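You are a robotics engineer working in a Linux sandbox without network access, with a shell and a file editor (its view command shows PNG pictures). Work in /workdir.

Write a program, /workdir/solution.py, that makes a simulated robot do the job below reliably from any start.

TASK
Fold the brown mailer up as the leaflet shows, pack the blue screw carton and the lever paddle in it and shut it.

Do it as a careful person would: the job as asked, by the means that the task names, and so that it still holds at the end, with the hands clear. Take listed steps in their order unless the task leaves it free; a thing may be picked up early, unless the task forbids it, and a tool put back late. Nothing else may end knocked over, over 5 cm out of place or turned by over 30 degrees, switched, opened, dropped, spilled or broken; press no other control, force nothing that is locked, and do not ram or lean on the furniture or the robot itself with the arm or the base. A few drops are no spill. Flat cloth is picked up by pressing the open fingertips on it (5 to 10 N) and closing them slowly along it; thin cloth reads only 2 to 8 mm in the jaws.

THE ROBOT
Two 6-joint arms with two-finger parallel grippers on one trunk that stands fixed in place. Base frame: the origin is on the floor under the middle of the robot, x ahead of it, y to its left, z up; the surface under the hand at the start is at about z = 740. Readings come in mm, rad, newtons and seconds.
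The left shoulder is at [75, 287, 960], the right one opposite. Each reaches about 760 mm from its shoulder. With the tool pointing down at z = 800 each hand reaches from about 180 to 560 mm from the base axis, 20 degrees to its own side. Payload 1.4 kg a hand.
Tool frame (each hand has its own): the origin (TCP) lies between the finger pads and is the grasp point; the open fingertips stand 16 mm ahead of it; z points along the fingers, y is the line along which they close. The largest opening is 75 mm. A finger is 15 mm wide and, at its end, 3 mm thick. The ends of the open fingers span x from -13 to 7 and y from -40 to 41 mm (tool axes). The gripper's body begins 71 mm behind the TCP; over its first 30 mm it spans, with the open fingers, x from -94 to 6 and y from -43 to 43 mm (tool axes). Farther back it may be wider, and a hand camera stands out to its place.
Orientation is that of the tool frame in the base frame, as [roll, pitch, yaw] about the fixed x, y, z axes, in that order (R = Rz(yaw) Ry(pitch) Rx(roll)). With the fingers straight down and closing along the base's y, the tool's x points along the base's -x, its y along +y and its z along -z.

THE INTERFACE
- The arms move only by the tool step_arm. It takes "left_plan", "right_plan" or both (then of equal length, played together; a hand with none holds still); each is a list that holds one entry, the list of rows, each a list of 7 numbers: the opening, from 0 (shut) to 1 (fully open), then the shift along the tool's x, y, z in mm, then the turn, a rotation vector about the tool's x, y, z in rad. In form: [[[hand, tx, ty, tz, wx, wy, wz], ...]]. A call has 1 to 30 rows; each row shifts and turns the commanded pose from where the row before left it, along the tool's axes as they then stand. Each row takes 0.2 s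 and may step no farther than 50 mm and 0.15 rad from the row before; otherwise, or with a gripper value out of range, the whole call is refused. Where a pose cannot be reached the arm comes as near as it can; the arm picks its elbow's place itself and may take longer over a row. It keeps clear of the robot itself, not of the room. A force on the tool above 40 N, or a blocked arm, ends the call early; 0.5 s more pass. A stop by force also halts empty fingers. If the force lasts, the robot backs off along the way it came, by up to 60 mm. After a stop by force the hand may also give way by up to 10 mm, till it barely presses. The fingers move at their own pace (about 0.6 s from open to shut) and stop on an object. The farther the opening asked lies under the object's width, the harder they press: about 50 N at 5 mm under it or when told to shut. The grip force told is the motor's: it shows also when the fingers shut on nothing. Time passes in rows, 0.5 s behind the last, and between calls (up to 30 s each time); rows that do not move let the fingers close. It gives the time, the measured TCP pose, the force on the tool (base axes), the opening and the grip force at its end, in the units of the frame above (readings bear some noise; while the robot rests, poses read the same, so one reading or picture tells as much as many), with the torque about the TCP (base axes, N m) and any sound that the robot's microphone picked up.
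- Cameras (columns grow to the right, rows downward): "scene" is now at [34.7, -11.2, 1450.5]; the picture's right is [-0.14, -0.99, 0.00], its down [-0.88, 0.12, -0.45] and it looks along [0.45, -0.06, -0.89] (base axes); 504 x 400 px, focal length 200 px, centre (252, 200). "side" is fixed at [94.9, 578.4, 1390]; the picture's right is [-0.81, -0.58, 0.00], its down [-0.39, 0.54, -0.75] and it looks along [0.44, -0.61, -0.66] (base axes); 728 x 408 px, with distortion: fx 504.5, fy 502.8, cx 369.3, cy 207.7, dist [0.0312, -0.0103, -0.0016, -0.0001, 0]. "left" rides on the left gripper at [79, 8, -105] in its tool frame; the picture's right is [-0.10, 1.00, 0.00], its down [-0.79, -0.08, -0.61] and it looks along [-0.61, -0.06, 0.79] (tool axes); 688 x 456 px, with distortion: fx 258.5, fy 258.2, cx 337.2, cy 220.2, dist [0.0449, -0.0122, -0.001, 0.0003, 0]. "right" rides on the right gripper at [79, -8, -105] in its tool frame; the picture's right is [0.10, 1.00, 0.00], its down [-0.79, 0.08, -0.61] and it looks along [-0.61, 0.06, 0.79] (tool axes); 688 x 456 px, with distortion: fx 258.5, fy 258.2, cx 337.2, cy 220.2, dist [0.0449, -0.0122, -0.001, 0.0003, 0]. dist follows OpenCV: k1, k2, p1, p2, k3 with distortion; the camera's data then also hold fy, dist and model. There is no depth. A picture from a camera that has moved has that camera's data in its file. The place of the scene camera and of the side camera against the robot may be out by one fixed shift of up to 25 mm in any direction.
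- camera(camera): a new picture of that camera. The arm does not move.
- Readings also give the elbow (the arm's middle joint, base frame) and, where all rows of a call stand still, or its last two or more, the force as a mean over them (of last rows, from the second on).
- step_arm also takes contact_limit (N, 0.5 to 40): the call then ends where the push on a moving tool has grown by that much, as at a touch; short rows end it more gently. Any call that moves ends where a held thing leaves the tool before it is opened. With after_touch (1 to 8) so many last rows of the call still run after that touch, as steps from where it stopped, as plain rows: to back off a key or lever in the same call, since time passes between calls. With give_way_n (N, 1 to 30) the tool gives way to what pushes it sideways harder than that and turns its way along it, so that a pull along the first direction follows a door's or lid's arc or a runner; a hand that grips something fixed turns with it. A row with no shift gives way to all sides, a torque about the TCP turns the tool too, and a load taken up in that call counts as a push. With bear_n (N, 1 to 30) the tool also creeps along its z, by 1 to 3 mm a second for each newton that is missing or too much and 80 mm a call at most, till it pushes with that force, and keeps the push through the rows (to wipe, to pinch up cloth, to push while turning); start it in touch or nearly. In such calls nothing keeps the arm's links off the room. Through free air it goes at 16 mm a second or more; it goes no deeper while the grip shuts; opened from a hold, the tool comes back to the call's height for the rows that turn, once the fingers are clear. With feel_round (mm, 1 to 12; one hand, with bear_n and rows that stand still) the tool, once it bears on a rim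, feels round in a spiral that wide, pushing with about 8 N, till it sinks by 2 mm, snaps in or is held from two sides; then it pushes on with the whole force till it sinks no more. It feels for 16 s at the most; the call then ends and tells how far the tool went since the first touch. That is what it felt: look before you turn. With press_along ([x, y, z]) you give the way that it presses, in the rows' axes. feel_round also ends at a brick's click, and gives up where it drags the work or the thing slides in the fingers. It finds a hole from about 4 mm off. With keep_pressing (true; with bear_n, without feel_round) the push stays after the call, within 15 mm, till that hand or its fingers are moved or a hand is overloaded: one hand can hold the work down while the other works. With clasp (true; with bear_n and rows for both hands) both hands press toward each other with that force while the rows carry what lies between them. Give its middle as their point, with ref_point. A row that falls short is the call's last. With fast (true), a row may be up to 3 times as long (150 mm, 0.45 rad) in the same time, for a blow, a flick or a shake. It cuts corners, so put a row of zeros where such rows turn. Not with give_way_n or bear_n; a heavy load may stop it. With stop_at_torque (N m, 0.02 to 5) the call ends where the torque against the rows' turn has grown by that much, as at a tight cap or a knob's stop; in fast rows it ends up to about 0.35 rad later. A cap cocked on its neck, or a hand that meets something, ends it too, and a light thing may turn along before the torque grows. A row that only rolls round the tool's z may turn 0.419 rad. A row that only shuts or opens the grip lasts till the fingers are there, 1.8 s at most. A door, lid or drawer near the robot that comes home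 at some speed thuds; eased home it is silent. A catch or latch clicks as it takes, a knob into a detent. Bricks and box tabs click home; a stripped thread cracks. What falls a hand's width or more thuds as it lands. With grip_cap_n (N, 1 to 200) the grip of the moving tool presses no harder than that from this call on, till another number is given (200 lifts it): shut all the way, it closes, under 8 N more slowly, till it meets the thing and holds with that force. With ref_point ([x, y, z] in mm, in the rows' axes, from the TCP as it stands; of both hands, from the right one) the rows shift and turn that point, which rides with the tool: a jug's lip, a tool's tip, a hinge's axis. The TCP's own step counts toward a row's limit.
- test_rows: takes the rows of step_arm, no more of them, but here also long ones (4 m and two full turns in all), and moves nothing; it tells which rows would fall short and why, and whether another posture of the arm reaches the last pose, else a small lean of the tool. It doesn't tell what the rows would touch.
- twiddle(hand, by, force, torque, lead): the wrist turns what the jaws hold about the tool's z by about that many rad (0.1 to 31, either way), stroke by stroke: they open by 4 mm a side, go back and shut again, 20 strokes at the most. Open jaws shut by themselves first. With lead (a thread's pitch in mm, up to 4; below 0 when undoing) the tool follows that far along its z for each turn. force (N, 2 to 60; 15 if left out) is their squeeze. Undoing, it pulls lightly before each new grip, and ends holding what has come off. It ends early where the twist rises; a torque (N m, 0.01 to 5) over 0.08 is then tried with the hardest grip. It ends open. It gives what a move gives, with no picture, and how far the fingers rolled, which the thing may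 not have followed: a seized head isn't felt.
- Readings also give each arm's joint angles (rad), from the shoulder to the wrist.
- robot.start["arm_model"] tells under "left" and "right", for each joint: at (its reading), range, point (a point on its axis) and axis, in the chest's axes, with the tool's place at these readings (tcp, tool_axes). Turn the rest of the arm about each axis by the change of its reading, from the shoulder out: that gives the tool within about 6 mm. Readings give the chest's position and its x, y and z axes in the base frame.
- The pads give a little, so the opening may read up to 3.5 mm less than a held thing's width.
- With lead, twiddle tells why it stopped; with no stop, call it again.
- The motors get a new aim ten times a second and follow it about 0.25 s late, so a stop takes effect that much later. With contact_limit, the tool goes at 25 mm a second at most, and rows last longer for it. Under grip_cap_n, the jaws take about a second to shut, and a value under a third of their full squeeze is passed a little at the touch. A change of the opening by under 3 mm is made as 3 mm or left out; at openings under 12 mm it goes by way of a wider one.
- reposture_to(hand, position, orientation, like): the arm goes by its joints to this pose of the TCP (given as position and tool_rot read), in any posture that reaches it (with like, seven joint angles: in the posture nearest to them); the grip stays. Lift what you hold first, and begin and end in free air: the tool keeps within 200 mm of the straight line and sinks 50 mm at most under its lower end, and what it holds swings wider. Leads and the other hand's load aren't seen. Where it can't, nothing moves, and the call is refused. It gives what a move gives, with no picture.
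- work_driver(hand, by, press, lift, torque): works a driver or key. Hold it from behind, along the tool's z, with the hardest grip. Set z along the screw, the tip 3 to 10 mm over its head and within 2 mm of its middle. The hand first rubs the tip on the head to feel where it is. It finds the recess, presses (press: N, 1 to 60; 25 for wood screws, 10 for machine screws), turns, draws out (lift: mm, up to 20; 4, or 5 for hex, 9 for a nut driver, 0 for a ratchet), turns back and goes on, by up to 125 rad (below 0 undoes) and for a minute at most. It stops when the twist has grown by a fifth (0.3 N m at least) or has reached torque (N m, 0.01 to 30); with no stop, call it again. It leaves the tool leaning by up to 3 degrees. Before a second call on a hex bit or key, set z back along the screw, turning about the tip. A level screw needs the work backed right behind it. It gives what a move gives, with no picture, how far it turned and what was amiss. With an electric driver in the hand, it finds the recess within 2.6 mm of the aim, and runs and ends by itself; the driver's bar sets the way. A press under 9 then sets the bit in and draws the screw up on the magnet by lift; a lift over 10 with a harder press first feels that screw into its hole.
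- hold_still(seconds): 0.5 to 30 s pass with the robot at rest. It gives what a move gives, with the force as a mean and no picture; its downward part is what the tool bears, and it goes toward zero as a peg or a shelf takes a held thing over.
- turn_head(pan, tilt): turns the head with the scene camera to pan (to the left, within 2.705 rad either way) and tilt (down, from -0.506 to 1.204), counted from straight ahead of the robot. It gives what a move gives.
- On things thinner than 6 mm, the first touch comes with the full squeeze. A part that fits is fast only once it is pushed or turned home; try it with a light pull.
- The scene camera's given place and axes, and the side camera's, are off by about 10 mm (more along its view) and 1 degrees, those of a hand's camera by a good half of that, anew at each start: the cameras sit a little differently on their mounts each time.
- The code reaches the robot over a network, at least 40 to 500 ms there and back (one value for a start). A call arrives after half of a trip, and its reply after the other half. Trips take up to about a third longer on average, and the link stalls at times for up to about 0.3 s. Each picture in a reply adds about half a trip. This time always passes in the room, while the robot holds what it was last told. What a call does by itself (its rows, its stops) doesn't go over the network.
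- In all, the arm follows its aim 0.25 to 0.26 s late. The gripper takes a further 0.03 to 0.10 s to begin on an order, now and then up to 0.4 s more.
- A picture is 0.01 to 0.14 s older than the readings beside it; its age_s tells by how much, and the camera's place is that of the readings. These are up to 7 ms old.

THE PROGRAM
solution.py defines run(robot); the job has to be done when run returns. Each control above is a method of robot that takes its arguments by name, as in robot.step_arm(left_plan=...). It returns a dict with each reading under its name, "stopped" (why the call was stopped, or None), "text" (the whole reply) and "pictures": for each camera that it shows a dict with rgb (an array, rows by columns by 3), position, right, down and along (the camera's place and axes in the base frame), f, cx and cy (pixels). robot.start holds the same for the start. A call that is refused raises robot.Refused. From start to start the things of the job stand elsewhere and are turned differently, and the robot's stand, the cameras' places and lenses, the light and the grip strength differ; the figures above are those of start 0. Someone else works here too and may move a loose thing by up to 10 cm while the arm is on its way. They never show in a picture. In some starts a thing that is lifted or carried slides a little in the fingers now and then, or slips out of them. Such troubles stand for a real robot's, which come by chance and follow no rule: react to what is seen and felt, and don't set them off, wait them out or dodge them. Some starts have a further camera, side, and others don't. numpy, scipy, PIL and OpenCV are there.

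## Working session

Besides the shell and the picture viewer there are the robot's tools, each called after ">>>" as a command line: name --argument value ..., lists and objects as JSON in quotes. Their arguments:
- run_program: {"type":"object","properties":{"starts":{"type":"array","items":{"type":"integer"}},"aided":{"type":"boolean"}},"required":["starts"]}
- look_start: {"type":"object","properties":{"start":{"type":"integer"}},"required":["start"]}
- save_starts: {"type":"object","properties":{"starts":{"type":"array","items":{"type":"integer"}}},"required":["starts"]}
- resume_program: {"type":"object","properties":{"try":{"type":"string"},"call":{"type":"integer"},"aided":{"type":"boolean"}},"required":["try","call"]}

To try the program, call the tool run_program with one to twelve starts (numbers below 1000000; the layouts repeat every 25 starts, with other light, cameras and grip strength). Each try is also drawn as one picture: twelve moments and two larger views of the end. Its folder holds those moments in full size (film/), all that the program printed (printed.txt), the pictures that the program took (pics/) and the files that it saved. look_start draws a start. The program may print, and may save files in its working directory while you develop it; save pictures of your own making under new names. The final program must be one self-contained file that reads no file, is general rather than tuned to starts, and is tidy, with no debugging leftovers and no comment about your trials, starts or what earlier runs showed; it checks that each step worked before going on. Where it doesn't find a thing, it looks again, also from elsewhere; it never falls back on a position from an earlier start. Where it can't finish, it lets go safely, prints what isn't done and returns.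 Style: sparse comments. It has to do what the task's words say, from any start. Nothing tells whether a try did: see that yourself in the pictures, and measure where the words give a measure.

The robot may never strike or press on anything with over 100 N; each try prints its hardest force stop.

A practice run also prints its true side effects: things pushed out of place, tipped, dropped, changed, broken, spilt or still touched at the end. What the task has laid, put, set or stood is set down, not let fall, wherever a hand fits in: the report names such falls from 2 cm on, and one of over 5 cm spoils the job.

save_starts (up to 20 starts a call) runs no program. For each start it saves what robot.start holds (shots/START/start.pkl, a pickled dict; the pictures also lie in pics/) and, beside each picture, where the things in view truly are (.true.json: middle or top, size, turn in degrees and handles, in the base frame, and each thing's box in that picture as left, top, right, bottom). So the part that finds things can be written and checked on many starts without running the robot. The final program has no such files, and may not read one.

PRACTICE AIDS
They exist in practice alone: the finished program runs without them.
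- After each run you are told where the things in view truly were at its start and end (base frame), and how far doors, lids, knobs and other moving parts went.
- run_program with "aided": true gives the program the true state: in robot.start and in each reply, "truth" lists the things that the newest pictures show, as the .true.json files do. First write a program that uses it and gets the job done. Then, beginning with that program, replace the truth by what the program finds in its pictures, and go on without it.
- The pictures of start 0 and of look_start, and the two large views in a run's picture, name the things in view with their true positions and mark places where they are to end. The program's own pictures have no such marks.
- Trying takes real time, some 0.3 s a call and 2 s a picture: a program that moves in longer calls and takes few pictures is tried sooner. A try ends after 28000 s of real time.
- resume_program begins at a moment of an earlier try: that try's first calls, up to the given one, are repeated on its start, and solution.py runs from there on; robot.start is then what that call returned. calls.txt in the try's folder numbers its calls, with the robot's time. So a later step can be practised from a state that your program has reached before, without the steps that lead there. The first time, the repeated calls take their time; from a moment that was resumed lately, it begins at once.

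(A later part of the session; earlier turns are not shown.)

```bash
cd /workdir && cat dev/p2_see.py dev/p3_scout.py
```

```text
# ---------------------------------------------------------------- the mailer's panels
# The mailer's frame: origin under the middle of its floor, x to its right, y toward the lid.

HALF_DEPTH = 56.5


def mirrored(half):
    return half + [(-x, y) for x, y in half[::-1]]


def panel_table():
    """For each panel: its parent, a point on its crease, the way it points when flat, its outline."""
    panels = {
        "floor": (None, (0, 0), 0, mirrored([(93.2, -56.5), (93.2, 56.5)])),
        "front": ("floor", (0, -56.5), -90, mirrored([(3, -111.5), (8, -115), (10, -121.4), (90, -121.4), (90, -56.5)])),
        "back": ("floor", (0, 56.5), 90, mirrored([(90, 56.5), (90, 121.4)])),
        "lid": ("back", (0, 121.4), 90, mirrored([(82.3, 121.4), (82.3, 231.1)])),
        "tuck": ("lid", (0, 231.1), 90, mirrored([(77, 231.1), (77, 270), (71.5, 283.5), (58, 289.5)])),
    }
    ear = [(90, 59.5), (141, 59.5), (141, 104), (120, 117.5), (90, 118.5)]
    wing = [(82.3, 124), (100, 129.5), (110, 137), (125, 153), (138, 170), (138, 204), (82.3, 223)]
    inner = [(165.2, 54), (227.5, 51), (227.5, 41), (230.3, 39), (230.3, 21), (227.5, 19)]
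    for s in (1, -1):
        for name, parent, (x, y), shape in (
                ("front ear", "front", (90, -89), [(x, -y) for x, y in ear]), ("back ear", "back", (90, 89), ear),
                ("wing", "lid", (82.3, 187), wing),
                ("outer", "floor", (93.2, 0), [(93.2, -58), (158.4, -58), (158.4, 58), (93.2, 58)]),
                ("rim", ("outer", s), (158.4, 0), [(158.4, -54.4), (165.2, -54.3), (165.2, 54.3), (158.4, 54.4)]),
                ("inner", ("rim", s), (165.2, 0), inner + [(x, -y) for x, y in inner[::-1]])):
            panels[name, s] = (parent, (s * x, y), 90 - 90 * s, [(s * x, y) for x, y in shape])
    return panels


PANELS = panel_table()


def crease(name):
    """A crease's frame on the flat blank: x points along the flap, z up, the origin in mid card."""
    _, (x, y), way, _ = PANELS[name]
    return pose([x, y, CARD / 2], about(UP, way))


CREASES = {name: (crease(name), inv(crease(name))) for name in PANELS}


def folded(angles):
    """Where each panel is, in the mailer's frame, for these crease angles."""
    places = {None: np.eye(4)}
    for name, (parent, *_) in PANELS.items():
        c, s = np.cos(np.radians(angles.get(name, 0))), np.sin(np.radians(angles.get(name, 0)))
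        there, back = CREASES[name]
        places[name] = places[parent] @ there @ np.array([[c, 0, -s, 0], [0, 1, 0, 0], [s, 0, c, 0], [0, 0, 0, 1]]) @ back
    del places[None]
    return places


def lineage(name):
    return [name, *lineage(PANELS[name][0])] if name else []


def edge_samples():
    """Points in mid card along all outlines: their panel, place and direction."""
    rows = []
    for k, shape in enumerate(OUTLINES):
        for a, b in zip(shape, np.roll(shape, -1, 0)):
            count = int(np.linalg.norm(b - a) / 5)
            rows += [(k, a + (b - a) * (i + 0.5) / count, unit(b - a)) for i in range(count)]
    return map(np.array, zip(*rows))


def flat_map():
    """Which panel lies at each half millimetre of the flat blank."""
    labels = np.full((1200, 1200), 255, np.uint8)
    for k, shape in enumerate(OUTLINES):
        cv2.fillPoly(labels, [np.round((shape[:, :2] + 300) * 32).astype(np.int32)], k, shift=4)
    return labels


NAMES = list(PANELS)
OUTLINES = [np.array([(x, y, CARD / 2) for x, y in PANELS[name][3]]) for name in NAMES]
OWNER, EDGE_POINTS, EDGE_WAYS = edge_samples()
FLAT_MAP = flat_map()


def placed(box, angles):
    return box @ np.array(list(folded(angles).values()))


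def first_hit(places, eye, rays):
    """How many of its own lengths each ray goes before it meets card."""
    depth = np.full(len(rays), np.inf)
    for k, T in enumerate(places):
        origin, way = apply(inv(T), eye), rays @ T[:3, :3]
        for z in (0, CARD):
            s = (z - origin[2]) / np.where(np.abs(way[:, 2]) < 1e-6, 1e-6, way[:, 2])
            x, y = np.clip((origin[:2] + s[:, None] * way[:, :2] + 300) * 2 + 0.5, 0, 1199).astype(int).T
            depth = np.where((s > 0) & (FLAT_MAP[y, x] == k), np.minimum(depth, s), depth)
    return depth


def silhouette(places, eye):
    """The mailer's outline as seen from eye: points, their outward directions and their panels."""
    R, owner = np.tile(places[OWNER, :3, :3], (2, 1, 1)), np.tile(OWNER, 2)
    points = np.einsum("nij,nj->ni", R, np.tile(EDGE_POINTS, (2, 1))) + places[owner, :3, 3]
    out = unit(np.cross(points - eye, np.einsum("nij,nj->ni", R, np.r_[EDGE_WAYS, -EDGE_WAYS])))
    points += R[:, :, 2] * np.sign((R[:, :, 2] * out).sum(1, keepdims=True)) * CARD / 2
    for step in (0.9, 6):
        free = np.isinf(first_hit(places, eye, points + step * out - eye))
        points, out, owner = points[free], out[free], owner[free]
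    return points, out, owner


# ---------------------------------------------------------------- finding things

def find_edges(picture, camera, points, out, reach):
    """How many mm further out the step from card to background lies; where none shows, nan."""
    uv = picture.project(points, camera)
    across = picture.project(points + out, camera) - uv
    scale = np.linalg.norm(across, axis=1) + 1e-6
    span = np.clip(np.ceil(reach * np.median(scale)), 2, 40)
    steps = np.arange(-span - 3, span + 3.1, 0.5)
    light, red, tone = (picture.sample(c, uv[:, None] + unit(across)[:, None] * steps[:, None]) for c in picture.channels())
    drop = np.nan_to_num(red[:, 4:-8] - red[:, 8:-4])
    fits = (tone[:, :-12] > -0.22) & (tone[:, 12:] < -0.36) & (light[:, 12:] > 0.72 * light[:, :-12])
    score = np.where(fits, drop, 0)
    rows, best = np.arange(len(uv)), np.clip(score.argmax(1), 1, score.shape[1] - 2)
    a, b, c = (drop[rows, best + k] for k in (-1, 0, 1))
    offset = steps[6:-6][best] + 0.5 * np.clip(0.5 * (a - c) / np.minimum(a - 2 * b + c, -1e-3), -1, 1)
    good = (score[rows, best] > 6) & ((points - camera[:3, 3]) @ camera[:3, 2] > 30)
    return np.where(good, offset / scale, np.nan), scale


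Fit = namedtuple("Fit", "box angles cameras covariance share")


def fit_mailer(pictures, box, angles, loose, shift, wobble, reaches=(20, 12, 8, 5, 4, 4)):
    """Fits the mailer's outline to the pictures.

    loose, shift and wobble tell how far some creases (degrees), the mailer (mm) and each camera (mm) may be off.
    """
    count = 3 + len(loose)
    spread = np.r_[shift, shift, shift / 2, list(loose.values()), np.kron(wobble, [1, 1, 1, 3, 3, 3])] + 1e-3
    moves = np.array([[crease in lineage(name) for crease in loose] for name in NAMES], float)
    x = np.zeros(len(spread))

    def state():
        return (box @ pose([x[0], x[1], 0], about(UP, x[2])), {**angles, **{n: angles.get(n, 0) + d for n, d in zip(loose, x[3:])}},
                [p.place @ nudge(d) for p, d in zip(pictures, x[count:].reshape(-1, 6))])

    for reach in reaches:
        B, bent, cameras = state()
        places = placed(B, bent)
        hinges = [places[NAMES.index(name)] @ CREASES[name][0] for name in loose]
        rows, offsets, noise = [], [], []
        for i, (picture, camera) in enumerate(zip(pictures, cameras)):
            points, out, owner = silhouette(places, camera[:3, 3])
            offset, scale = find_edges(picture, camera, points, out, reach)
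            J = np.zeros((len(points), len(x)))
            J[:, :2] = out @ box[:3, :2]
            J[:, 2] = np.radians(np.cross(points - B[:3, 3], out)[:, 2])
            for k, H in enumerate(hinges):
                J[:, 3 + k] = np.radians(np.cross(points - H[:3, 3], out) @ -H[:3, 1]) * moves[owner, k]
            J[:, count + 6 * i:][:, :6] = -np.c_[out @ camera[:3, :3], np.cross(points - camera[:3, 3], out) @ camera[:3, :3] / 1000]
            rows.append(J), offsets.append(offset), noise.append(np.hypot(0.5, 0.25 / scale))
        found = np.isfinite(np.concatenate(offsets))
        J, offset, noise = (np.concatenate(v)[found] for v in (rows, offsets, noise))
        step = np.zeros(len(x))
        for slack in (1, 0.5, 0.25, 0.25):
            weight = 0.25 / (noise ** 2 + (reach / 16) ** 2) / (1 + ((offset - J @ step) / (noise + reach * slack)) ** 2) ** 2
            covariance = np.linalg.inv(J.T @ (J * weight[:, None]) + np.diag(spread ** -2.0))
            step = covariance @ (J.T @ (weight * offset) - x / spread ** 2)
        x += step
    return Fit(*state(), covariance, (np.abs(offset - J @ step) < 2.5 * noise).sum() / len(found))


def overlap(pictures, box, angles):
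    """How much card, less how much table, the mailer would cover in the pictures (cm²)."""
    corners = [apply(T, shape) for T, shape in zip(placed(box, angles), OUTLINES)]
    ends, total = np.cumsum([len(c) for c in corners])[:-1], 0
    for picture in pictures:
        kinds, zoom = picture.kinds()
        mask = np.zeros(kinds.shape, np.uint8)
        pixels = np.clip((picture.project(np.concatenate(corners)) + 0.5) * zoom - 0.5, -2000, 2000)
        for shape in np.split(np.round(pixels * 16).astype(np.int32), ends):
            cv2.fillPoly(mask, [shape], 1, shift=4)
        total += kinds[mask > 0].sum() * (np.linalg.norm(picture.place[:3, 3] - box[:3, 3]) / picture.focal[0] / zoom) ** 2 / 100
    return total


def scan_mailer(pictures, box, angles, loose, shift):
    """A coarse search, one number at a time, for where the mailer's shape covers the most card."""
    spread = np.array([shift, shift, shift / 2, *loose.values()], float)

    def state(x):
        return box @ pose([x[0], x[1], 0], about(UP, x[2])), {**angles, **{n: angles.get(n, 0) + d for n, d in zip(loose, x[3:])}}

    x = np.zeros(len(spread))
    for width in (3, 2, 1):
        for k in np.argsort(-spread, kind="stable")[:(spread >= 4).sum()]:
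            tries = [x + d * spread[k] * np.eye(len(x))[k] for d in np.linspace(-width, width, 15)]
            x = max(tries, key=lambda t: overlap(pictures, *state(t)) - ((t / spread) ** 2).sum())
    return state(x)


class TopView:
    """A picture laid out on a level plane; what it does not show, or what the gripper may hide, is nan."""

    def __init__(self, picture, z, x, y, size):
        self.size = size
        X, Y = np.meshgrid(np.arange(*x, size), np.arange(*y, size), indexing="ij")
        self.points = np.stack([X, Y, np.full(X.shape, z)], -1)
        uv = picture.project(self.points)
        if picture.arm:
            uv[uv[..., 1] > picture.project(TIP, picture.arm.mount)[1] + 10] = -1
        self.light, _, self.tone = (picture.sample(c, uv) for c in picture.channels())

    def spread(self, image, operation, mm):
        return cv2.morphologyEx(np.nan_to_num(image).astype(np.float32), operation, np.ones((2 * int(mm / self.size) + 1,) * 2, np.uint8))

    def search(self, inside, shapes, border, smear=(0, 0)):
        """The best place and turn for a flat shape on the map inside, with a score up to 1."""
        half = int((max(np.linalg.norm(shape[:, :2], axis=1).max() for shape in shapes) + border + np.hypot(*smear)) / self.size) + 1
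        likeness = np.pad(np.where(np.isnan(self.tone), 0, 2.0 * inside - 1), half).astype(np.float32)
        best = (-np.inf, None)
        for yaw in range(0, 360, 4):
            mask = np.zeros((2 * half + 1,) * 2, np.uint8)
            for shape in shapes:
                for t in (-1, 0, 1):
                    corners = (shape[:, :2] @ about(UP, yaw)[:2, :2].T + t * np.array(smear)) / self.size + half
                    cv2.fillPoly(mask, [np.round(corners[:, ::-1] * 16).astype(np.int32)], 1, shift=4)
            ring = self.spread(mask, cv2.MORPH_DILATE, border) - mask
            match = cv2.matchTemplate(likeness, (0.6 * mask / mask.sum() - 0.4 * ring / ring.sum()).astype(np.float32), cv2.TM_CCORR)
            i, j = np.unravel_index(match.argmax(), match.shape)
            if match[i, j] > best[0]:
                best = (match[i, j], flat(*self.points[i, j, :2], yaw))
        return best


def search_blank(picture):
    view = TopView(picture, TABLE, (50, 1000), (-750, 750), 6)
    score, place = view.search(view.tone > -0.25, OUTLINES, 18)
    return place if score > 0.6 else None


def table_edge(picture):
    """How far ahead the table begins."""
    view = TopView(picture, TABLE, (140, 600), (-560, 560), 3)
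    share = ((view.tone < -0.55) & (view.light > 60)).mean(1)
    return view.points[np.argmax(share > 0.4 * share.max()), 0, 0]


def blue_and_white(view):
    blue = view.tone < -0.76
    label = (view.tone > -0.56) & (view.tone < -0.25) & (view.light > 60) & (view.spread(view.tone < -0.84, cv2.MORPH_DILATE, 75) > 0)
    return view.spread(blue | label, cv2.MORPH_CLOSE, 4)


def dark(view):
    return (view.light < 0.65 * view.spread(view.light, cv2.MORPH_CLOSE, 30)) & (view.tone > -0.85) & (view.tone < -0.15)


# hold: where along it the jaws take it; squeeze: their force; slot: its place across the box.
Item = namedtuple("Item", "name width height outline looks hold squeeze slot")
CARTON = Item("screw carton", 46, 21, np.array(mirrored([(37.5, -23), (37.5, 23)])), blue_and_white, 0, 12, -30)
PADDLE = Item("lever paddle", 37, 17, np.array(mirrored([(7, -42), (8, -17), (18, 4), (18, 35), (12, 42)]))[:, ::-1], dark, 12, 20, 35)


def search_item(picture, item, x, y):
    """Where the item lies within these bounds, or None."""
    view = TopView(picture, TABLE + item.height / 2, x, y, 3 if x[1] - x[0] > 300 else 1.5)
    ray = view.points.mean((0, 1)) - picture.place[:3, 3]
    score, place = view.search(item.looks(view), [item.outline], 9, ray[:2] / ray[2] * item.height * 0.4)
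    note('search', item.name, round(score * 100), place[:2, 3], yaw_of(place))
    return place if score > 0.55 else None


def fingertip_pixels(pictures):
    """Where the two open fingertips are in a hand camera: they stay dark whatever lies behind."""
    bright = np.percentile([cv2.GaussianBlur(p.rgb.max(2).astype(np.float32), (0, 0), 0.6) for p in pictures], 60, axis=0)
    found = []
    for side in (-1, 1):
        u, v = pictures[0].project([5, side * 39.3, 14.8], pictures[0].arm.mount).astype(int)
        window = bright[v - 45:v + 60, u - 45:u + 45]
        level = (np.percentile(window[-25:], 15) + np.median(window[:25])) / 2
        _, labels = cv2.connectedComponents((window < level).astype(np.uint8))
        rows, columns = np.nonzero(labels == np.bincount(labels[-1], labels[-1] > 0).argmax())
        end = rows < rows.min() + 5
        if rows.min() == 0 or end.sum() > 60:
            return None
        found.append([u - 45 + columns[end].mean(), v - 45 + rows[end].mean()])
    return np.array(found)


def calibrate(arms, views, tips, blanks):
    """Fits both arms' errors and the blank's places to hand pictures of the blank.

    A view is (picture, the camera's place in the blank's frame, its weight, index into blanks).
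    """
    size = len(Arm.PRIOR)
    floor = np.diag(np.array([0.6, 0.6, 0.6, 3, 3, 3]) ** 2)
    weights = [np.linalg.cholesky(np.linalg.inv(np.linalg.inv(info) + floor)).T for _, _, info, _ in views]

    def split(x):
        moved = [B @ pose([a, b, 0], about(UP, c / 3)) for B, (a, b, c) in zip(blanks, x[2 * size:].reshape(-1, 3))]
        return {arm: x[i * size:(i + 1) * size] for i, arm in enumerate(arms)}, moved

    def errors(x):
        cals, moved = split(x)
        out = []
        for (picture, place, _, index), weight in zip(views, weights):
            D = inv(moved[index] @ place) @ picture.arm.camera(picture.q, picture.lag, cals[picture.arm])
            out.append(weight @ np.r_[D[:3, 3], 1000 * turn_of(D[:3, :3])])
        for arm, cal in cals.items():
            picture = next(view[0] for view in views if view[0].arm is arm)
            seen = picture.project([[5, -39.3, 14.8], [5, 39.3, 14.8]], arm.mount @ nudge(cal[12:18]))
            out += [(seen - tips[arm]).ravel() / 0.5, (cal - Arm.PRIOR) / Arm.SPREAD]
        return np.concatenate(out)

    fit = least_squares(errors, np.r_[arms[0].cal, arms[1].cal, np.zeros(3 * len(blanks))], loss="soft_l1", f_scale=2.0, max_nfev=15)
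    cals, moved = split(fit.x)
    for arm in arms:
        arm.cal = cals[arm]
    return moved, np.sqrt((fit.fun[:6 * len(views)].reshape(-1, 6) ** 2).mean(1))


# ---------------------------------------------------------------- keeping track

# Where a hand looks from: the spot it looks at, its height, and the swing, lean and sway of its fingers.
STATIONS = [(-60, 110, 150, 0, 0, 0), (-40, 60, 110, 50, 5, -20), (0, 30, 130, 95, 10, 10), (0, -40, 70, 30, 25, 15),
            (-70, 0, 100, -20, -10, -10), (-30, 30, 140, -60, 10, 15), (20, 90, 90, -95, 20, -10), (-40, 120, 60, -20, 30, 0),
            (-90, 20, 60, -50, 5, 15)]


class Scout(Rig):
    """Knows where the mailer is and how its creases stand, and calibrates the arms and the scene camera on it."""

    def __init__(self, robot):
        super().__init__(robot)
        self.box = self.eye = self.edge = None
        self.angles, self.slack = {}, set()
        self.views, self.tips, self.empty, self.places = [], {}, {}, {}

    def at(self, x, y, z, heading=0, pitch=0, roll=0):
        """A fingertip pose in the box's frame; heading counts from the direction of the lid."""
        return self.box @ pose([x, y, z], facing(90 + heading, pitch, roll))

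    def slant(self, spot, azimuth=0, lean=0, heading=0):
        """A fingertip pose in the box's frame, the fingers leant toward azimuth; both angles count left from the lid's way."""
        toward = about(UP, 90 + azimuth)
        return self.box @ pose(spot, toward @ about([0, -1, 0], lean) @ toward.T @ facing(90 + heading))

    def hinge(self, name, along=0):
        return self.box @ folded(self.angles)[PANELS[name][0]] @ CREASES[name][0] @ pose([0, along, 0])

    def parked(self, arm):
        return pose([270, arm.side * 450, 960], facing(arm.side * 10))

    def park(self, *arms):
        self.travel({arm: [arm.above(arm.goal, max(150, arm.goal[2, 3] - TABLE)), self.parked(arm)] for arm in arms or self.arms})

    def scene(self):
        picture = self.look()
        if self.eye is not None:
            picture.place = self.eye
        return picture

    def find_blank(self):
        self.park()
        for pan, tilt in ((0, 1.1), (0.25, 1.0), (-0.25, 1.0)):
            self.take(self.robot.turn_head(pan=pan, tilt=tilt))
            picture = self.look()
            blank = search_blank(picture)
            if blank is not None:
                self.box = fit_mailer([picture], blank, {}, {}, 20, [0]).box
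                return
        raise Failed("the flat mailer is not in sight")

    def observe(self, loose=None, hands=()):
        """Updates the mailer's place and the loose creases, given with how many degrees each may be off; tells how far it had moved."""
        pictures, before = [self.scene(), *map(self.look, hands)], self.box
        free = {**dict.fromkeys(self.slack, 8), **(loose or {})}
        fits = [fit_mailer(pictures, *scan_mailer(pictures, self.box, self.angles, free, shift), free, 8, [0] + [1.5] * len(hands))
                for shift in (0.1, 6, 35)]
        fit = max(fits, key=lambda f: f.share - moved(before, f.box) / 2000)
        report(self, pictures, fit, loose)
        if fit.share < 0.2:
            raise Failed("the mailer is not in sight")
        self.box = fit.box
        self.angles.update({name: fit.angles[name] for name in loose or ()})
        return moved(before, self.box)

    def viewpoint(self, arm, target, height, swing, lean, sway):
        """A pose from which the hand's camera sees the target above its own fingers."""
        spot = target + height * UP
        for _ in range(4):
            T = arm.leaning(spot, arm.bearing(spot) + arm.side * swing, lean, arm.side * sway)
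            camera = T @ pose(-TIP) @ arm.mount
            ray = camera[:3, :3] @ [0, -0.3, 1]
            spot = spot + 0.8 * (target - camera[:3, 3] - ray * (target[2] - camera[2, 3]) / ray[2])
            spot[0] = max(spot[0], 260)
        return T

    def survey(self, arm):
        """One hand looks at the flat blank from several sides."""
        middle, pictures = apply(self.box, [0, 50, 0]), []
        for dx, dy, *station in STATIONS:
            self.travel({arm: self.viewpoint(arm, middle + [dx, arm.side * dy, 0], *station)}, grips={arm: [1]})
            pictures.append(self.look(arm))
        self.park(arm)
        starts, views = [self.box @ pose([x, y, 0]) for x in (-60, -30, 0, 30, 60) for y in (-60, -30, 0, 30, 60)], []
        blank = max((fit_mailer(pictures[:1], B, {}, {}, 20, [0], (30, 20, 12, 8, 4)) for B in starts), key=lambda f: f.share).box
        for picture in pictures:
            fit = fit_mailer([picture], blank, {}, {}, 0, [15], (30, 20, 12, 8, 4, 3, 3))
            if fit.share > 0.25:
                views.append((picture, inv(blank) @ fit.cameras[0], np.linalg.inv(fit.covariance[3:, 3:]), 0))
        self.tips[arm] = fingertip_pixels(pictures)
        return views

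    def calibrate(self):
        for _ in range(3):
            views = self.survey(self.left) + self.survey(self.right)
            if self.observe() < 3 and len(views) > 13:
                break
        else:
            raise Failed("the hands' cameras get no steady view of the flat mailer")
        (blank,), misfit = calibrate(self.arms, views, self.tips, [self.box])
        note("calibration", np.round(misfit, 1), *(np.round(a.cal, 1) for a in self.arms))
        picture = self.look()
        picture.place = blank @ inv(self.box) @ picture.place
        self.eye = picture.place = fit_mailer([picture], blank, {}, {}, 0, [12]).cameras[0]
        self.box, self.edge, self.views = blank, table_edge(picture), views
        for arm in self.arms:
            arm.goal = arm.tip()

    def find_item(self, item):
        """Looks for an item on the table: from the head, then from each hand."""
        self.park()
        bounds = (self.edge - 10, self.edge + 460), (-620, 620)
        place = search_item(self.scene(), item, *bounds)
        for arm in self.arms:
            for x, y in ((120, 450), (300, 380), (200, 150)):
                if place is None:
                    target = np.array([self.edge + x, arm.side * y, TABLE])
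                    self.travel({arm: self.viewpoint(arm, target, 260, 0, 10, 0)}, grips={arm: [1]})
                    place = search_item(self.look(arm), item, *bounds)
                    self.park(arm)
        if place is None:
            raise Failed(f"the {item.name} is not in sight")
        self.places[item.name] = place
        return place
```

```bash
cd /workdir && cat dev/p4_hands.py && sed -n 1,300p dev/p5_job.py
```

```text
# ---------------------------------------------------------------- what the hands do with card

def down(force):
    return np.array([0, 0, -float(force), 0, 0, 0])


class Fork:
    """Poses of a hand whose jaws open across a crease: u runs along the flat flap, z out of the card."""

    def __init__(self, arm, frame, way=None, pitch=0):
        self.frame, self.pitch = frame, pitch
        self.floor = CARD / 2 + 5.5 * abs(np.sin(np.radians(pitch)))
        self.way = way or (1 if wrap(yaw_of(frame) - arm.bearing(frame[:3, 3])) < 0 else -1)
        self.force = arm.strength(self(0, 0, 0, 70), 25)

    def __call__(self, u, z, lean=0, width=0, pitch=None, along=0):
        """The inner fingertip at (u, z); lean points the fingers outward."""
        a = np.radians(lean)
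        spot = [u + width / 2 * np.cos(a), self.way * along, z + width / 2 * np.sin(a)]
        return self.frame @ pose(spot, facing(90 * self.way, self.pitch if pitch is None else pitch, -self.way * lean))

    def weight(self, T, downward, inward, offset):
        """A push, in shares of the full one, that acts that far toward the inner finger."""
        force = -self.force * (downward * UP + inward * self.frame[:3, 0])
        return np.r_[force, np.cross(T[:3, 1] * self.way * offset, force)]


class Hands(Scout):
    def rise(self, arm, height=70):
        self.follow({arm: [arm.near(raised(arm.tip(), z)) for z in (0, 4, 15, 40, height)]})

    def hold(self, arm, T):
        """Pins the card to the table with the shut fingers."""
        self.travel({arm: raised(T, 70)}, grips={arm: [0]}, grip_cap_n=200)
        self.move({arm: raised(T, 7)}, step=18, free=False)
        self.follow({arm: [raised(T, h) for h in (4, 1, 0, 0)]}, push={arm: [down(f) for f in (0, 3, 7, 10)]})
        self.bear(arm, arm.strength(T))

    def release(self, arm, height=60):
        arm.press = 0
        self.follow({arm: [arm.near(raised(arm.tip(), z)) for z in (0, 6, 16, 35, height)]}, push={arm: [down(f) for f in (8, 0, 0, 0, 0)]})

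    def unhand(self, arm, opening):
        """Stops pressing and opens the jaws."""
        arm.press = 0
        T = arm.tip()
        self.follow({arm: [T] * 4 + [raised(T, 1)] * 2}, grips={arm: [arm.grip] * 3 + [opening]})

    def let_go(self, arm, opening=0.35, height=70):
        self.unhand(arm, opening)
        self.rise(arm, height)

    def lift(self, arm, fork, length, tops):
        """Raises a flap that lies flat: squeezes it from crease to edge and tips it up, stroke by stroke."""
        u, before = max(-8, length - 70), self.box
        self.travel({arm: raised(fork(u, fork.floor, -2.3, 75), 70)}, grips={arm: [1]}, grip_cap_n=200)
        if self.observe() > 25:
            raise Failed("the mailer has been moved")
        fork.frame = self.box @ inv(before) @ fork.frame
        note('lift', fork.pitch, fork.force)
        fork = self.plant(arm, fork, u)
        for top in tops:
            self.squeeze(arm, fork, length - u - 2)
            if DRY[0]: arm.opening = 64
            self.stroke(arm, fork, top)
        self.rise(arm, 95)

    def plant(self, arm, fork, u):
        """Stands the open fingers astride a flap with the weight on the inner one, just behind the crease."""
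        T = fork(u, fork.floor, -2.3, 75)
        self.move({arm: raised(T, 6)}, step=15, free=False, exact=1.5)
        self.follow({arm: [raised(T, h) for h in (3, 0, 0)]}, push={arm: [fork.weight(T, f, 0, 0) for f in (0.05, 0.25, 0.55)]})
        for _ in range(2):
            self.follow({arm: [arm.tip()]}, push={arm: fork.weight(T, 1, 0.1, 22)})
        return Fork(arm, arm.tip() @ inv(T) @ fork.frame @ pose([u, 0, 0]), fork.way, fork.pitch)

    def squeeze(self, arm, fork, width):
        """Shuts the jaws on the flap's edge; where the outer finger passes over it, tilts the hand further."""
        for lean in (-2.5, -4.5, -6.5):
            T = fork(0, fork.floor, lean, width)
            self.follow({arm: [T]}, push={arm: fork.weight(T, 1, 0.14, 0.3 * width)}, grips={arm: [0]}, grip_cap_n=0.44 * fork.force, rest=3)
            note('squeeze', lean, arm.opening)
            if arm.opening > 40 or DRY[0]:
                return
            self.spread(arm, fork, 0, lean - 2)
        raise Failed("the jaws slip over the flap's edge")

    def spread(self, arm, fork, lean, end):
        """Opens the jaws and rolls the hand from lean to end, all on the inner fingertip."""
        widths = np.r_[np.linspace(arm.opening, 75, 2 + int((75 - arm.opening) / 20))[1:], 75]
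        path = [fork(0, fork.floor, lean, w) for w in widths] + [fork(0, fork.floor, a, 75) for a in np.linspace(lean, end, 2 + int(lean / 7))[1:]]
        self.follow({arm: path}, push={arm: [fork.weight(T, 0.85, 0, 30) for T in path]}, grips={arm: widths / 75}, grip_cap_n=200)

    def stroke(self, arm, fork, top):
        """Tips a squeezed flap up by rolling the hand over the inner finger, lets go and rolls back."""
        held = arm.opening
        path = [fork(0, fork.floor, a, held) for a in [0, 4, 9, *np.linspace(15, top, 2 + int((top - 15) / 7))]]
        self.follow({arm: path}, push={arm: [fork.weight(T, 1, 0.16, held / 2) for T in path]})
        dbg('stroke', arm, fork.frame)
        self.spread(arm, fork, top, -2.3)

    def sweep(self, arm, crease, stations, orient, stiffness, step=14, rest=1):
        """Pushes a flap round its crease; a station is (place along the crease, angle, radius).

        orient is the hand's orientation, or one for each station.
        """
        turns = [pose(R=R) for R in np.broadcast_to(orient, (len(stations), 3, 3))]
        path, pushes = [], []
        for a, b, A, B in zip(stations, stations[1:], turns, turns[1:]):
            length = max(abs(b[0] - a[0]), np.radians(abs(b[1] - a[1])) * b[2], abs(b[2] - a[2]))
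            count = 1 + int(max(length / step, gap(A, B)[1] / 0.12))
            rub = 0.3 * np.clip((b[2] - a[2]) / 10, -1, 1)
            for t in np.arange(1, count + 1) / count:
                along, angle, radius = np.add(a, t * np.subtract(b, a))
                c, s = np.cos(np.radians(angle)), np.sin(np.radians(angle))
                path.append(pose(apply(crease, [radius * c, along, radius * s]), between(A, B, t)[:3, :3]))
                force = stiffness * np.clip(10 + angle, 0, 29 + 0.4 * angle) / radius * (b[1] > a[1])
                pushes.append(crease[:3, :3] @ [-s + rub * c, 0, c + rub * s] * force)
        self.follow({arm: path}, push={arm: pushes}, rest=rest)

    def polar(self, arm, crease):
        x, _, z = apply(inv(crease), arm.tip()[:3, 3])
        return np.degrees(np.arctan2(z, x)) % 360, np.hypot(x, z)

    def flatten(self, arm, crease, goal=163):
        """Bears down on a wall that leans over the floor, so that it springs back no further than upright."""
        for share in (0.7, 1, 1, 1, 1):
            angle = np.radians(self.polar(arm, crease)[0])
            way = crease[:3, :3] @ [-np.sin(angle), 0, np.cos(angle)]
            self.follow({arm: [arm.tip()]}, push={arm: share * arm.strength(arm.tip(), 26) * way}, rest=2)
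            dbg(f'flatten {np.round(self.polar(arm, crease))}', arm, crease)
            if self.polar(arm, crease)[0] > goal:
                break

    def trace(self, arm, fork, stations, step=12, **options):
        """Takes the inner fingertip through stations: a fork's six numbers, then the push along u and z."""
        rows = []
        for a, b in zip(stations, stations[1:]):
            change = np.subtract(b, a)
            count = 1 + int(max(np.abs(change[:6]) / [step, step, 7, 16, 7, step]))
            rows += [a + change * k / count for k in range(1, count + 1)]
        self.follow({arm: [fork(*row[:6]) for row in rows]}, push={arm: [fork.frame[:3, :3] @ [row[6], 0, row[7]] for row in rows]},
                    grips={arm: [row[3] / 75 for row in rows]}, **options)


# ---------------------------------------------------------------- front and back walls

class Walls(Hands):
    def turned(self, side):
        """Where the mailer lies while its long walls are folded: the lid toward that side."""
        return flat(max(370, self.edge + 62), -80 * side, -90 + 85 * side)

    def square(self):
        """Where the mailer lies for the rest of the job: the lid away from the robot."""
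        return flat(max(396, self.edge + 70), 0, -90)

    def lid_side(self):
        return 1 if wrap(yaw_of(self.box) + 90) > 0 else -1

    def front_forks(self, pitches):
        return [(arm, Fork(arm, self.hinge("front", along), way, pitch))
                for pitch in pitches for along in (-28, 28, -60, 60) for arm in self.arms for way in (1, -1)]

    def lifter(self):
        """The hand and fork that can lift the front wall where it lies, or None."""
        for arm, fork in self.front_forks((0, 8, 16)):
            poses = raised(fork(-5, 3, 0, 75), 95), fork(-12, 3, -3, 60), fork(5, 3, 46, 75), fork(-12, 3, 46, 20)
            if fork.force > 24 and all(map(arm.reaches, poses)):
                return arm, fork

    def strokes(self, goal):
        """Ways to push the blank by its edge, best first: the fingertip's track and where the blank ends."""
        found, limit = [], max(self.edge + 430, apply(self.box, EDGE_POINTS)[:, 0].max() + 3)
        items = np.array([place[:3, 3] for place in self.places.values()])
        for x, y, way, s, skew in ((*edge, s, skew) for edge in PUSH_EDGES for s in (1, -1) for skew in (-25, 0, 25)):
            point, inward = np.array([s * x, y, 0]), about(UP, way)[0] * [s, -1, 0]
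            force, lever = about(UP, skew) @ inward, point - BALANCE
            spin = np.cross(lever, force) / GYRATION ** 2
            scale = 10 / np.linalg.norm(force + np.cross(spin, lever))
            step = pose(BALANCE) @ pose(force * scale, turn(spin * scale)) @ pose(-BALANCE)
            box, track = self.box, [apply(self.box, point - d * inward) for d in (17, 10, 3)]
            for _ in range(16):
                box = box @ step
                outline = apply(box, EDGE_POINTS[::3])
                track = track + [apply(box, point - 3 * inward)]
                if outline[:, 0].max() > limit or np.linalg.norm(outline[:, None] - items, axis=-1).min() < 50:
                    break
                if min(spot[0] for spot in track) > self.edge + 30 and apply(box, BALANCE)[0] > self.edge + 60:
                    found.append((moved(box, goal) + 80 * gap(box, goal)[1], track, box))
        return [stroke[1:] for stroke in sorted(found, key=lambda stroke: stroke[0])]

    def shove(self, goal):
        """Slides the flat blank toward goal with one fingertip on the table behind its edge."""
        for track, box in self.strokes(goal):
            arm, way = self.arm_at(np.sign(track[0][1] + track[-1][1])), unit(track[-1] - track[0])
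            tries = (pose(R=about(UP, arm.bearing(track[0])) @ facing(0, lean)) for lean in (0, 10, 20, 30))
            T = next((T for T in tries if T[:3, 2] @ way < 0.15 and all(
                arm.reaches(pose(spot) @ T) for spot in (track[0] + 70 * UP, track[-1], track[-1] + 70 * UP))), None)
            if T is not None:
                break
        else:
            raise Failed("no hand can move the mailer")
        path = [pose(spot - 3 * UP) @ T for spot in track]
        note('shove', arm.name, apply(inv(self.box), track[2]), track[0], track[-1], T[:3, 2], '->', box[:2, 3], wrap(yaw_of(box) + 90))
        self.travel({arm: raised(path[0], 70)}, grips={arm: [0]})
        if self.observe() < 6:
            self.move({arm: raised(path[0], 10)}, step=18, free=False, exact=2)
            self.follow({arm: [raised(path[0], h) for h in (7, 4, 1, 0)]}, push={arm: [down(f) for f in (0, 2, 5, 8)]})
            self.follow({arm: path}, push={arm: 4 * way - 8 * UP})
            dbg('shoved', arm, None)
            self.box = box
        self.rise(arm)
        self.park(arm)
        self.observe()

    def draw_near(self):
        """Moves the blank until a hand can lift its front wall."""
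        s = self.lid_side()
        if not self.lifter():
            self.shove(flat(max(390, self.edge + 75), 65 * s, -90 + s * np.clip(s * wrap(yaw_of(self.box) + 90), 58, 95)))
        return self.lifter()

    def stand_front(self):
        """Lifts the front wall far enough to serve as a handle."""
        angle = self.angles.get("front", 0)
        if angle > 45 or not self.draw_near():
            return angle > 45
        self.slack.add("front")
        self.lift(*self.lifter(), 64.9, (32, 42, 40) if angle < 20 else (42, 40))
        self.park()
        self.angles["front"] = 45
        self.observe({"front": 25})
        return self.angles["front"] > 45

    def bring(self, goal):
        """Slides the mailer toward goal by its front wall, as far as one grip allows."""
        angle = np.radians(self.angles["front"])
        recoil = pose([0, 11 / np.tan(angle) + 28 * np.cos(angle), 0])
        count = 2 + int(max(gap(self.box, goal)[0] / 22, gap(self.box, goal)[1] / 0.09))
        way = [between(self.box, goal @ inv(recoil), k / count) for k in range(count + 1)]
        best = (0,)
        for arm, fork in self.front_forks((20, 8, 30)):
            grip = inv(self.box) @ fork(-CARD / 2, 30, 0, CARD)
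            if best[0] <= count and arm.reaches(raised(fork(-15, 26, 0, 75), 70)):
                reach = next((k for k, B in enumerate(way) if not arm.reaches(raised(B @ grip, 56))), count + 1)
                best = max(best, (reach, arm, fork), key=lambda c: c[0])
        if best[0] < 2:
            raise Failed("no hand can move the mailer")
        reach, arm, fork = best
        note('bring', arm.name, reach, count + 1, fork.pitch, fork.way)
        astride = fork(-15, 26, 0, 75)
        self.travel({arm: [arm.above(astride, h) for h in ((250, 170, 96) if "lid" in self.slack else (96,))]}, grips={arm: [1]}, grip_cap_n=200)
        self.move({arm: astride}, step=18, free=False)
        widths = np.linspace(75, 11, 9)[1:]
        self.follow({arm: [fork(-min(15, w / 2), 26, 0, w) for w in widths]}, grips={arm: widths / 75}, rest=0)
        self.jaws({arm: 0}, grip_cap_n=30)
        dbg('pinched', arm, fork.frame)
        if DRY[0]: arm.opening = 3
        if not 0.8 < arm.opening < 9:
            raise Failed("the jaws missed the front wall")
        grip = inv(self.box) @ fork(-CARD / 2, apply(inv(fork.frame), arm.tip()[:3, 3])[2], 0, CARD)
        self.follow({arm: [raised(B @ grip, 3) for B in way[:reach]] + [way[reach - 1] @ grip]}, rest=2)
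        self.box = way[reach - 1] @ recoil
        self.let_go(arm, 0.7, 80)
        self.park(arm)
        self.observe({"front": 15})
        return moved(self.box, goal) < 25

    def lift_tuck(self):
        s = self.lid_side()
        arm = self.arm_at(s)
        self.slack.add("tuck")
        self.lift(arm, Fork(arm, self.hinge("tuck", -20 * s), -s), 58.4, (35, 38))
        self.angles["tuck"] = 25
        return True

    def raise_back(self):
        """A finger goes in under the tuck flap, swings lid and back wall over and flattens the wall on the floor."""
        s = self.lid_side()
        arm, holder = self.arm_at(s), self.arm_at(-s)
        self.hold(holder, self.slant([-10 * s, -20, 4], 0, 24, -90 * s))
        self.observe()

        def finger(y, z, lean):
            return self.slant([-10 * s, y, z], 180, lean, -90 * s)

        crease, low, steep = self.hinge("back"), finger(0, 0, 55)[:3, :3], finger(0, 0, 48)[:3, :3]
        self.travel({arm: finger(315, 75, 55)}, grips={arm: [0]})
        self.move({arm: finger(305, 6, 55)}, step=15, free=False)
        self.move({arm: finger(270, 5, 55)}, step=8, free=False)
        self.slack |= {"back", "lid", ("back ear", 1), ("back ear", -1)}
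        arc = [(10 * s, *station) for station in BACK_ARC]
        self.sweep(arm, crease, arc[:9], low, 3)
        dbg('up', arm, crease)
        self.sweep(arm, crease, arc[8:], [low] + [steep] * 3, 4.8, step=8)
        self.flatten(arm, crease)
        self.sweep(arm, crease, [(10 * s, 150, 55), (10 * s, 60, 55)], steep, 0)
        self.release(holder, 90)
        self.move({arm: [finger(200, 50, 48), arm.above(finger(240, 0, 20), 230)]}, step=35)
        self.park()
        self.angles.update({"back": 80, "lid": -28, ("back ear", 1): -34, ("back ear", -1): -34})
        self.observe({"back": 25, "lid": 20, "tuck": 15, ("back ear", 1): 15, ("back ear", -1): 15})
        return self.angles["back"] > 72

    def raise_front(self):
        s = self.lid_side()
        arm, holder = self.arm_at(-s), self.arm_at(s)
        spot, start = self.at(-55 * s, 22, 4, -90 * s, 10), self.slant([40 * s, -135, 35], 0, 52, -90 * s)
        self.travel({holder: [holder.above(spot, h) for h in (250, 170, 100)]})
        self.hold(holder, spot)
        self.travel({arm: raised(start, 70)}, grips={arm: [0]})
        self.move({arm: start}, step=20)
        crease, orient = self.hinge("front"), start[:3, :3]
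        self.slack |= {("front ear", 1), ("front ear", -1)}
        self.sweep(arm, crease, [(40 * s, 24, 78), (40 * s, 36, 58), (40 * s, 100, 56)], orient, 3.5)
        self.sweep(arm, crease, [(40 * s, 100, 56), (40 * s, 150, 56)], orient, 4.5)
        self.flatten(arm, crease)
        self.sweep(arm, crease, [(40 * s, 160, 56), (40 * s, 75, 58), (40 * s, 60, 90)], orient, 0)
        self.release(holder, 90)
        self.move({holder: holder.above(spot, 250)})
        self.park()
        self.angles.update({"front": 85, ("front ear", 1): -34, ("front ear", -1): -34})
        self.observe({"front": 20, "back": 8, "lid": 8, ("front ear", 1): 15, ("front ear", -1): 15})
        return self.angles["front"] > 74


# Where the blank's right half can be pushed: a point on its edge and the way into the card.
PUSH_EDGES = [(200, 52.5, -90), (200, -52.5, 90), (227.5, 0, 180), (141, -86, 180), (141, 86, 180), (50, -121.4, 90), (108, -118, 90),
              (138, 187, 180), (116, 211.5, -109), (77, 256, 180), (35, 289.5, -90)]
BALANCE, GYRATION = np.array([0, 57, 0]), 145


# The finger's way round the back wall's crease: angle and radius.
BACK_ARC = [(1, 213), (8, 205), (20, 196), (32, 188), (48, 178), (66, 165), (76, 110), (82, 60), (100, 52), (125, 55), (140, 55), (165, 55)]


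# ---------------------------------------------------------------- ears and side walls

class Sides(Walls):
    def steady(self, arm):
        """One hand pins the floor on its own side, clear of walls and lid."""
        s = -arm.side
        T = self.slant([s * 30, -19, 4], s * 60, 28, s * 22)
        self.travel({arm: [raised(arm.goal, max(0, TABLE + 110 - arm.goal[2, 3])), raised(T, 110)]}, grips={arm: [0]})
        self.hold(arm, T)

    def fold_ear(self, arm, s, f):
        """Swings an ear flat against its wall; s is 1 on the right and f is 1 at the back."""
        x, z = np.array([s, 0, 0]), np.array([0, -f, 0])
        crease = self.box @ pose([s * 90, f * HALF_DEPTH, CARD / 2], about([1, 0, 0], -f * SAG[f]) @ np.c_[x, np.cross(z, x), z])
        for k, (retreat, path) in enumerate(EAR_PATHS[f]):
            stations = [(s * f * height, angle, radius) for height, angle, radius, *_ in path]
            poses = [arm.eased(pose(apply(crease, about([0, -1, 0], angle) @ [radius, along, 0]),
                                    self.slant([0, 0, 0], s * azimuth, lean, s * heading)[:3, :3]))
                     for (along, angle, radius), (*_, azimuth, lean, heading) in zip(stations, path)]
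            turns = [T[:3, :3] for T in poses]
            outside = pose(poses[0][:3, 3] + self.box[:3, :3] @ [s * 50, 0, 0], turns[0])
            if k == 0:
                self.travel({arm: arm.above(outside, 85)}, grips={arm: [0]})
            self.move({arm: [arm.above(outside, 40), poses[0]]}, step=22)
            dbg('start', arm, crease)
            self.sweep(arm, crease, stations, turns, 0.8, step=9, rest=2)
            dbg('end', arm, crease, ('scene',))
            if retreat:
                back = [(along, angle, radius + 6) for along, angle, radius in stations[:-retreat - 1:-1]]
                self.sweep(arm, crease, back, turns[:-retreat - 1:-1], 0, step=20, rest=0)
            self.follow({arm: [arm.tip() @ pose([0, 0, -d]) for d in (12, 35, 65)]}, rest=0)
        dbg('back', arm, crease)

    def turn_ear(self, arm, s):
        """Takes a front ear between the nearly shut jaws, turns it in beyond square and leaves it square."""
        def fork(angle, radius, pitch, aside=0, height=41, sag=6):
            wall = self.box @ pose([s * 90, -HALF_DEPTH, CARD / 2], about([1, 0, 0], sag) @ about(UP, 90 - s * (90 - angle)))
            return wall @ pose([radius, s * aside, height], facing(0, pitch))

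        start = fork(12, 24, -16, -24, sag=2)
        self.travel({arm: raised(start, 55)}, grips={arm: [0.72]})
        self.move({arm: start}, step=18, free=False, exact=3)
        dbg('start', arm, None)
        path = [fork(12, r, -16, aside, sag=3) for r, aside in ((27, -21), (30, -17), (33, -12), (35, -7), (36, -4))]
        self.follow({arm: path}, grips={arm: [0.6, 0.45, 0.3, 0.16, 0.06]}, rest=2)
        dbg('caught', arm, None)
        pitch = lambda angle: np.interp(angle, (12, 60, 110, 158), (-16, 4, 18, 24))
        self.follow({arm: [fork(a, 36 + a / 27, pitch(a)) for a in np.linspace(12, 163, 21)]}, rest=2)
        dbg('turned', arm, None)
        self.follow({arm: [fork(a, 40, 22, sag=sag) for a, sag in zip(np.linspace(148, 96, 6), np.linspace(6, 0, 6))]})
        dbg('square', arm, None)
        self.follow({arm: [arm.tip()]}, grips={arm: [0.3]})
        self.rise(arm, height=70)

    def right_wall(self, arm, f, sag):
        """Takes the front or back wall by the ear on this hand's side and turns it upright."""
        s = -arm.side
        hinge = self.box @ pose([0, f * HALF_DEPTH, CARD / 2])
        grip = inv(hinge) @ self.at(s * 90, f * 27, 33, 0, 24 + 6 * f)
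        path = [hinge @ pose(R=about([1, 0, 0], -f * a)) @ grip for a in np.linspace(sag, -6, 3 + int(sag / 5))]
        self.travel({arm: raised(path[0], 55)}, grips={arm: [0.45]})
        self.move({arm: path[0]}, step=18, free=False)
        self.jaws({arm: 0}, grip_cap_n=14)
        dbg('ear pinched', arm, None)
        self.follow({arm: path[1:]}, push={arm: self.box[:3, :3] @ [0, -1.5 * f, -3]}, rest=2)
        dbg('righted', arm, None)

    def lift_side(self, arm):
        """Bends the side flap's end up, so that a finger gets under it."""
        s = -arm.side
        for _ in range(3):
            if self.angles.get(("inner", s), 0) > 11:
                return
            self.lift(arm, Fork(arm, self.hinge(("inner", s), -30 * s), s, 14), 65.3, (28, 30))
            self.slack.add(("inner", s))
            self.angles["inner", s] = 12
            self.observe({("inner", s): 12})

    def roll_side(self, arm):
        """Stands the outer wall up and turns the inner wall over it into the mailer."""
        s = -arm.side
        fork = Fork(arm, self.hinge(("outer", s)), s)
        start = fork(*ROLL[0][:6])
        self.travel({arm: raised(start, 85)}, grips={arm: [0]})
        self.move({arm: start}, step=15, free=False)
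        half_rolled = {("outer", s): 60, ("rim", s): 45, ("inner", s): 70}
        self.angles.update(half_rolled)
        self.slack |= set(half_rolled)
        self.trace(arm, fork, ROLL[:9])
        dbg('over', arm, fork.frame)
        self.trace(arm, fork, ROLL[8:], rest=2)
        dbg('in', arm, fork.frame, (arm.name,))
        for load in RIM_LOADS:
            self.press_rim(arm, fork, *load)
        return fork

    def press_rim(self, arm, fork, weight, inward, tips, opening, cap=200):
        """Bears on the side wall's rim with the rail behind the fingers, while the fingertips push outward."""
        T, outward = arm.tip(), fork.frame[:3, 0]
        T = pose(T[:3, 3] - 2.5 * UP + 0.2 * (tips - inward) * outward, T[:3, :3])
        force = -weight * UP - inward * outward
        self.follow({arm: [T]}, push={arm: np.r_[force + tips * outward, np.cross(T[:3, :3] @ RAIL, force)]},
                    grips={arm: [opening / 75]}, grip_cap_n=cap, rest=2)
        dbg(f'press {weight} {inward} {tips} {opening} {cap}', arm, fork.frame)

    def latch(self, arm, fork):
        """The jaws draw the tabs over their slots and slacken, and the rim is pressed down until the tabs click."""
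```

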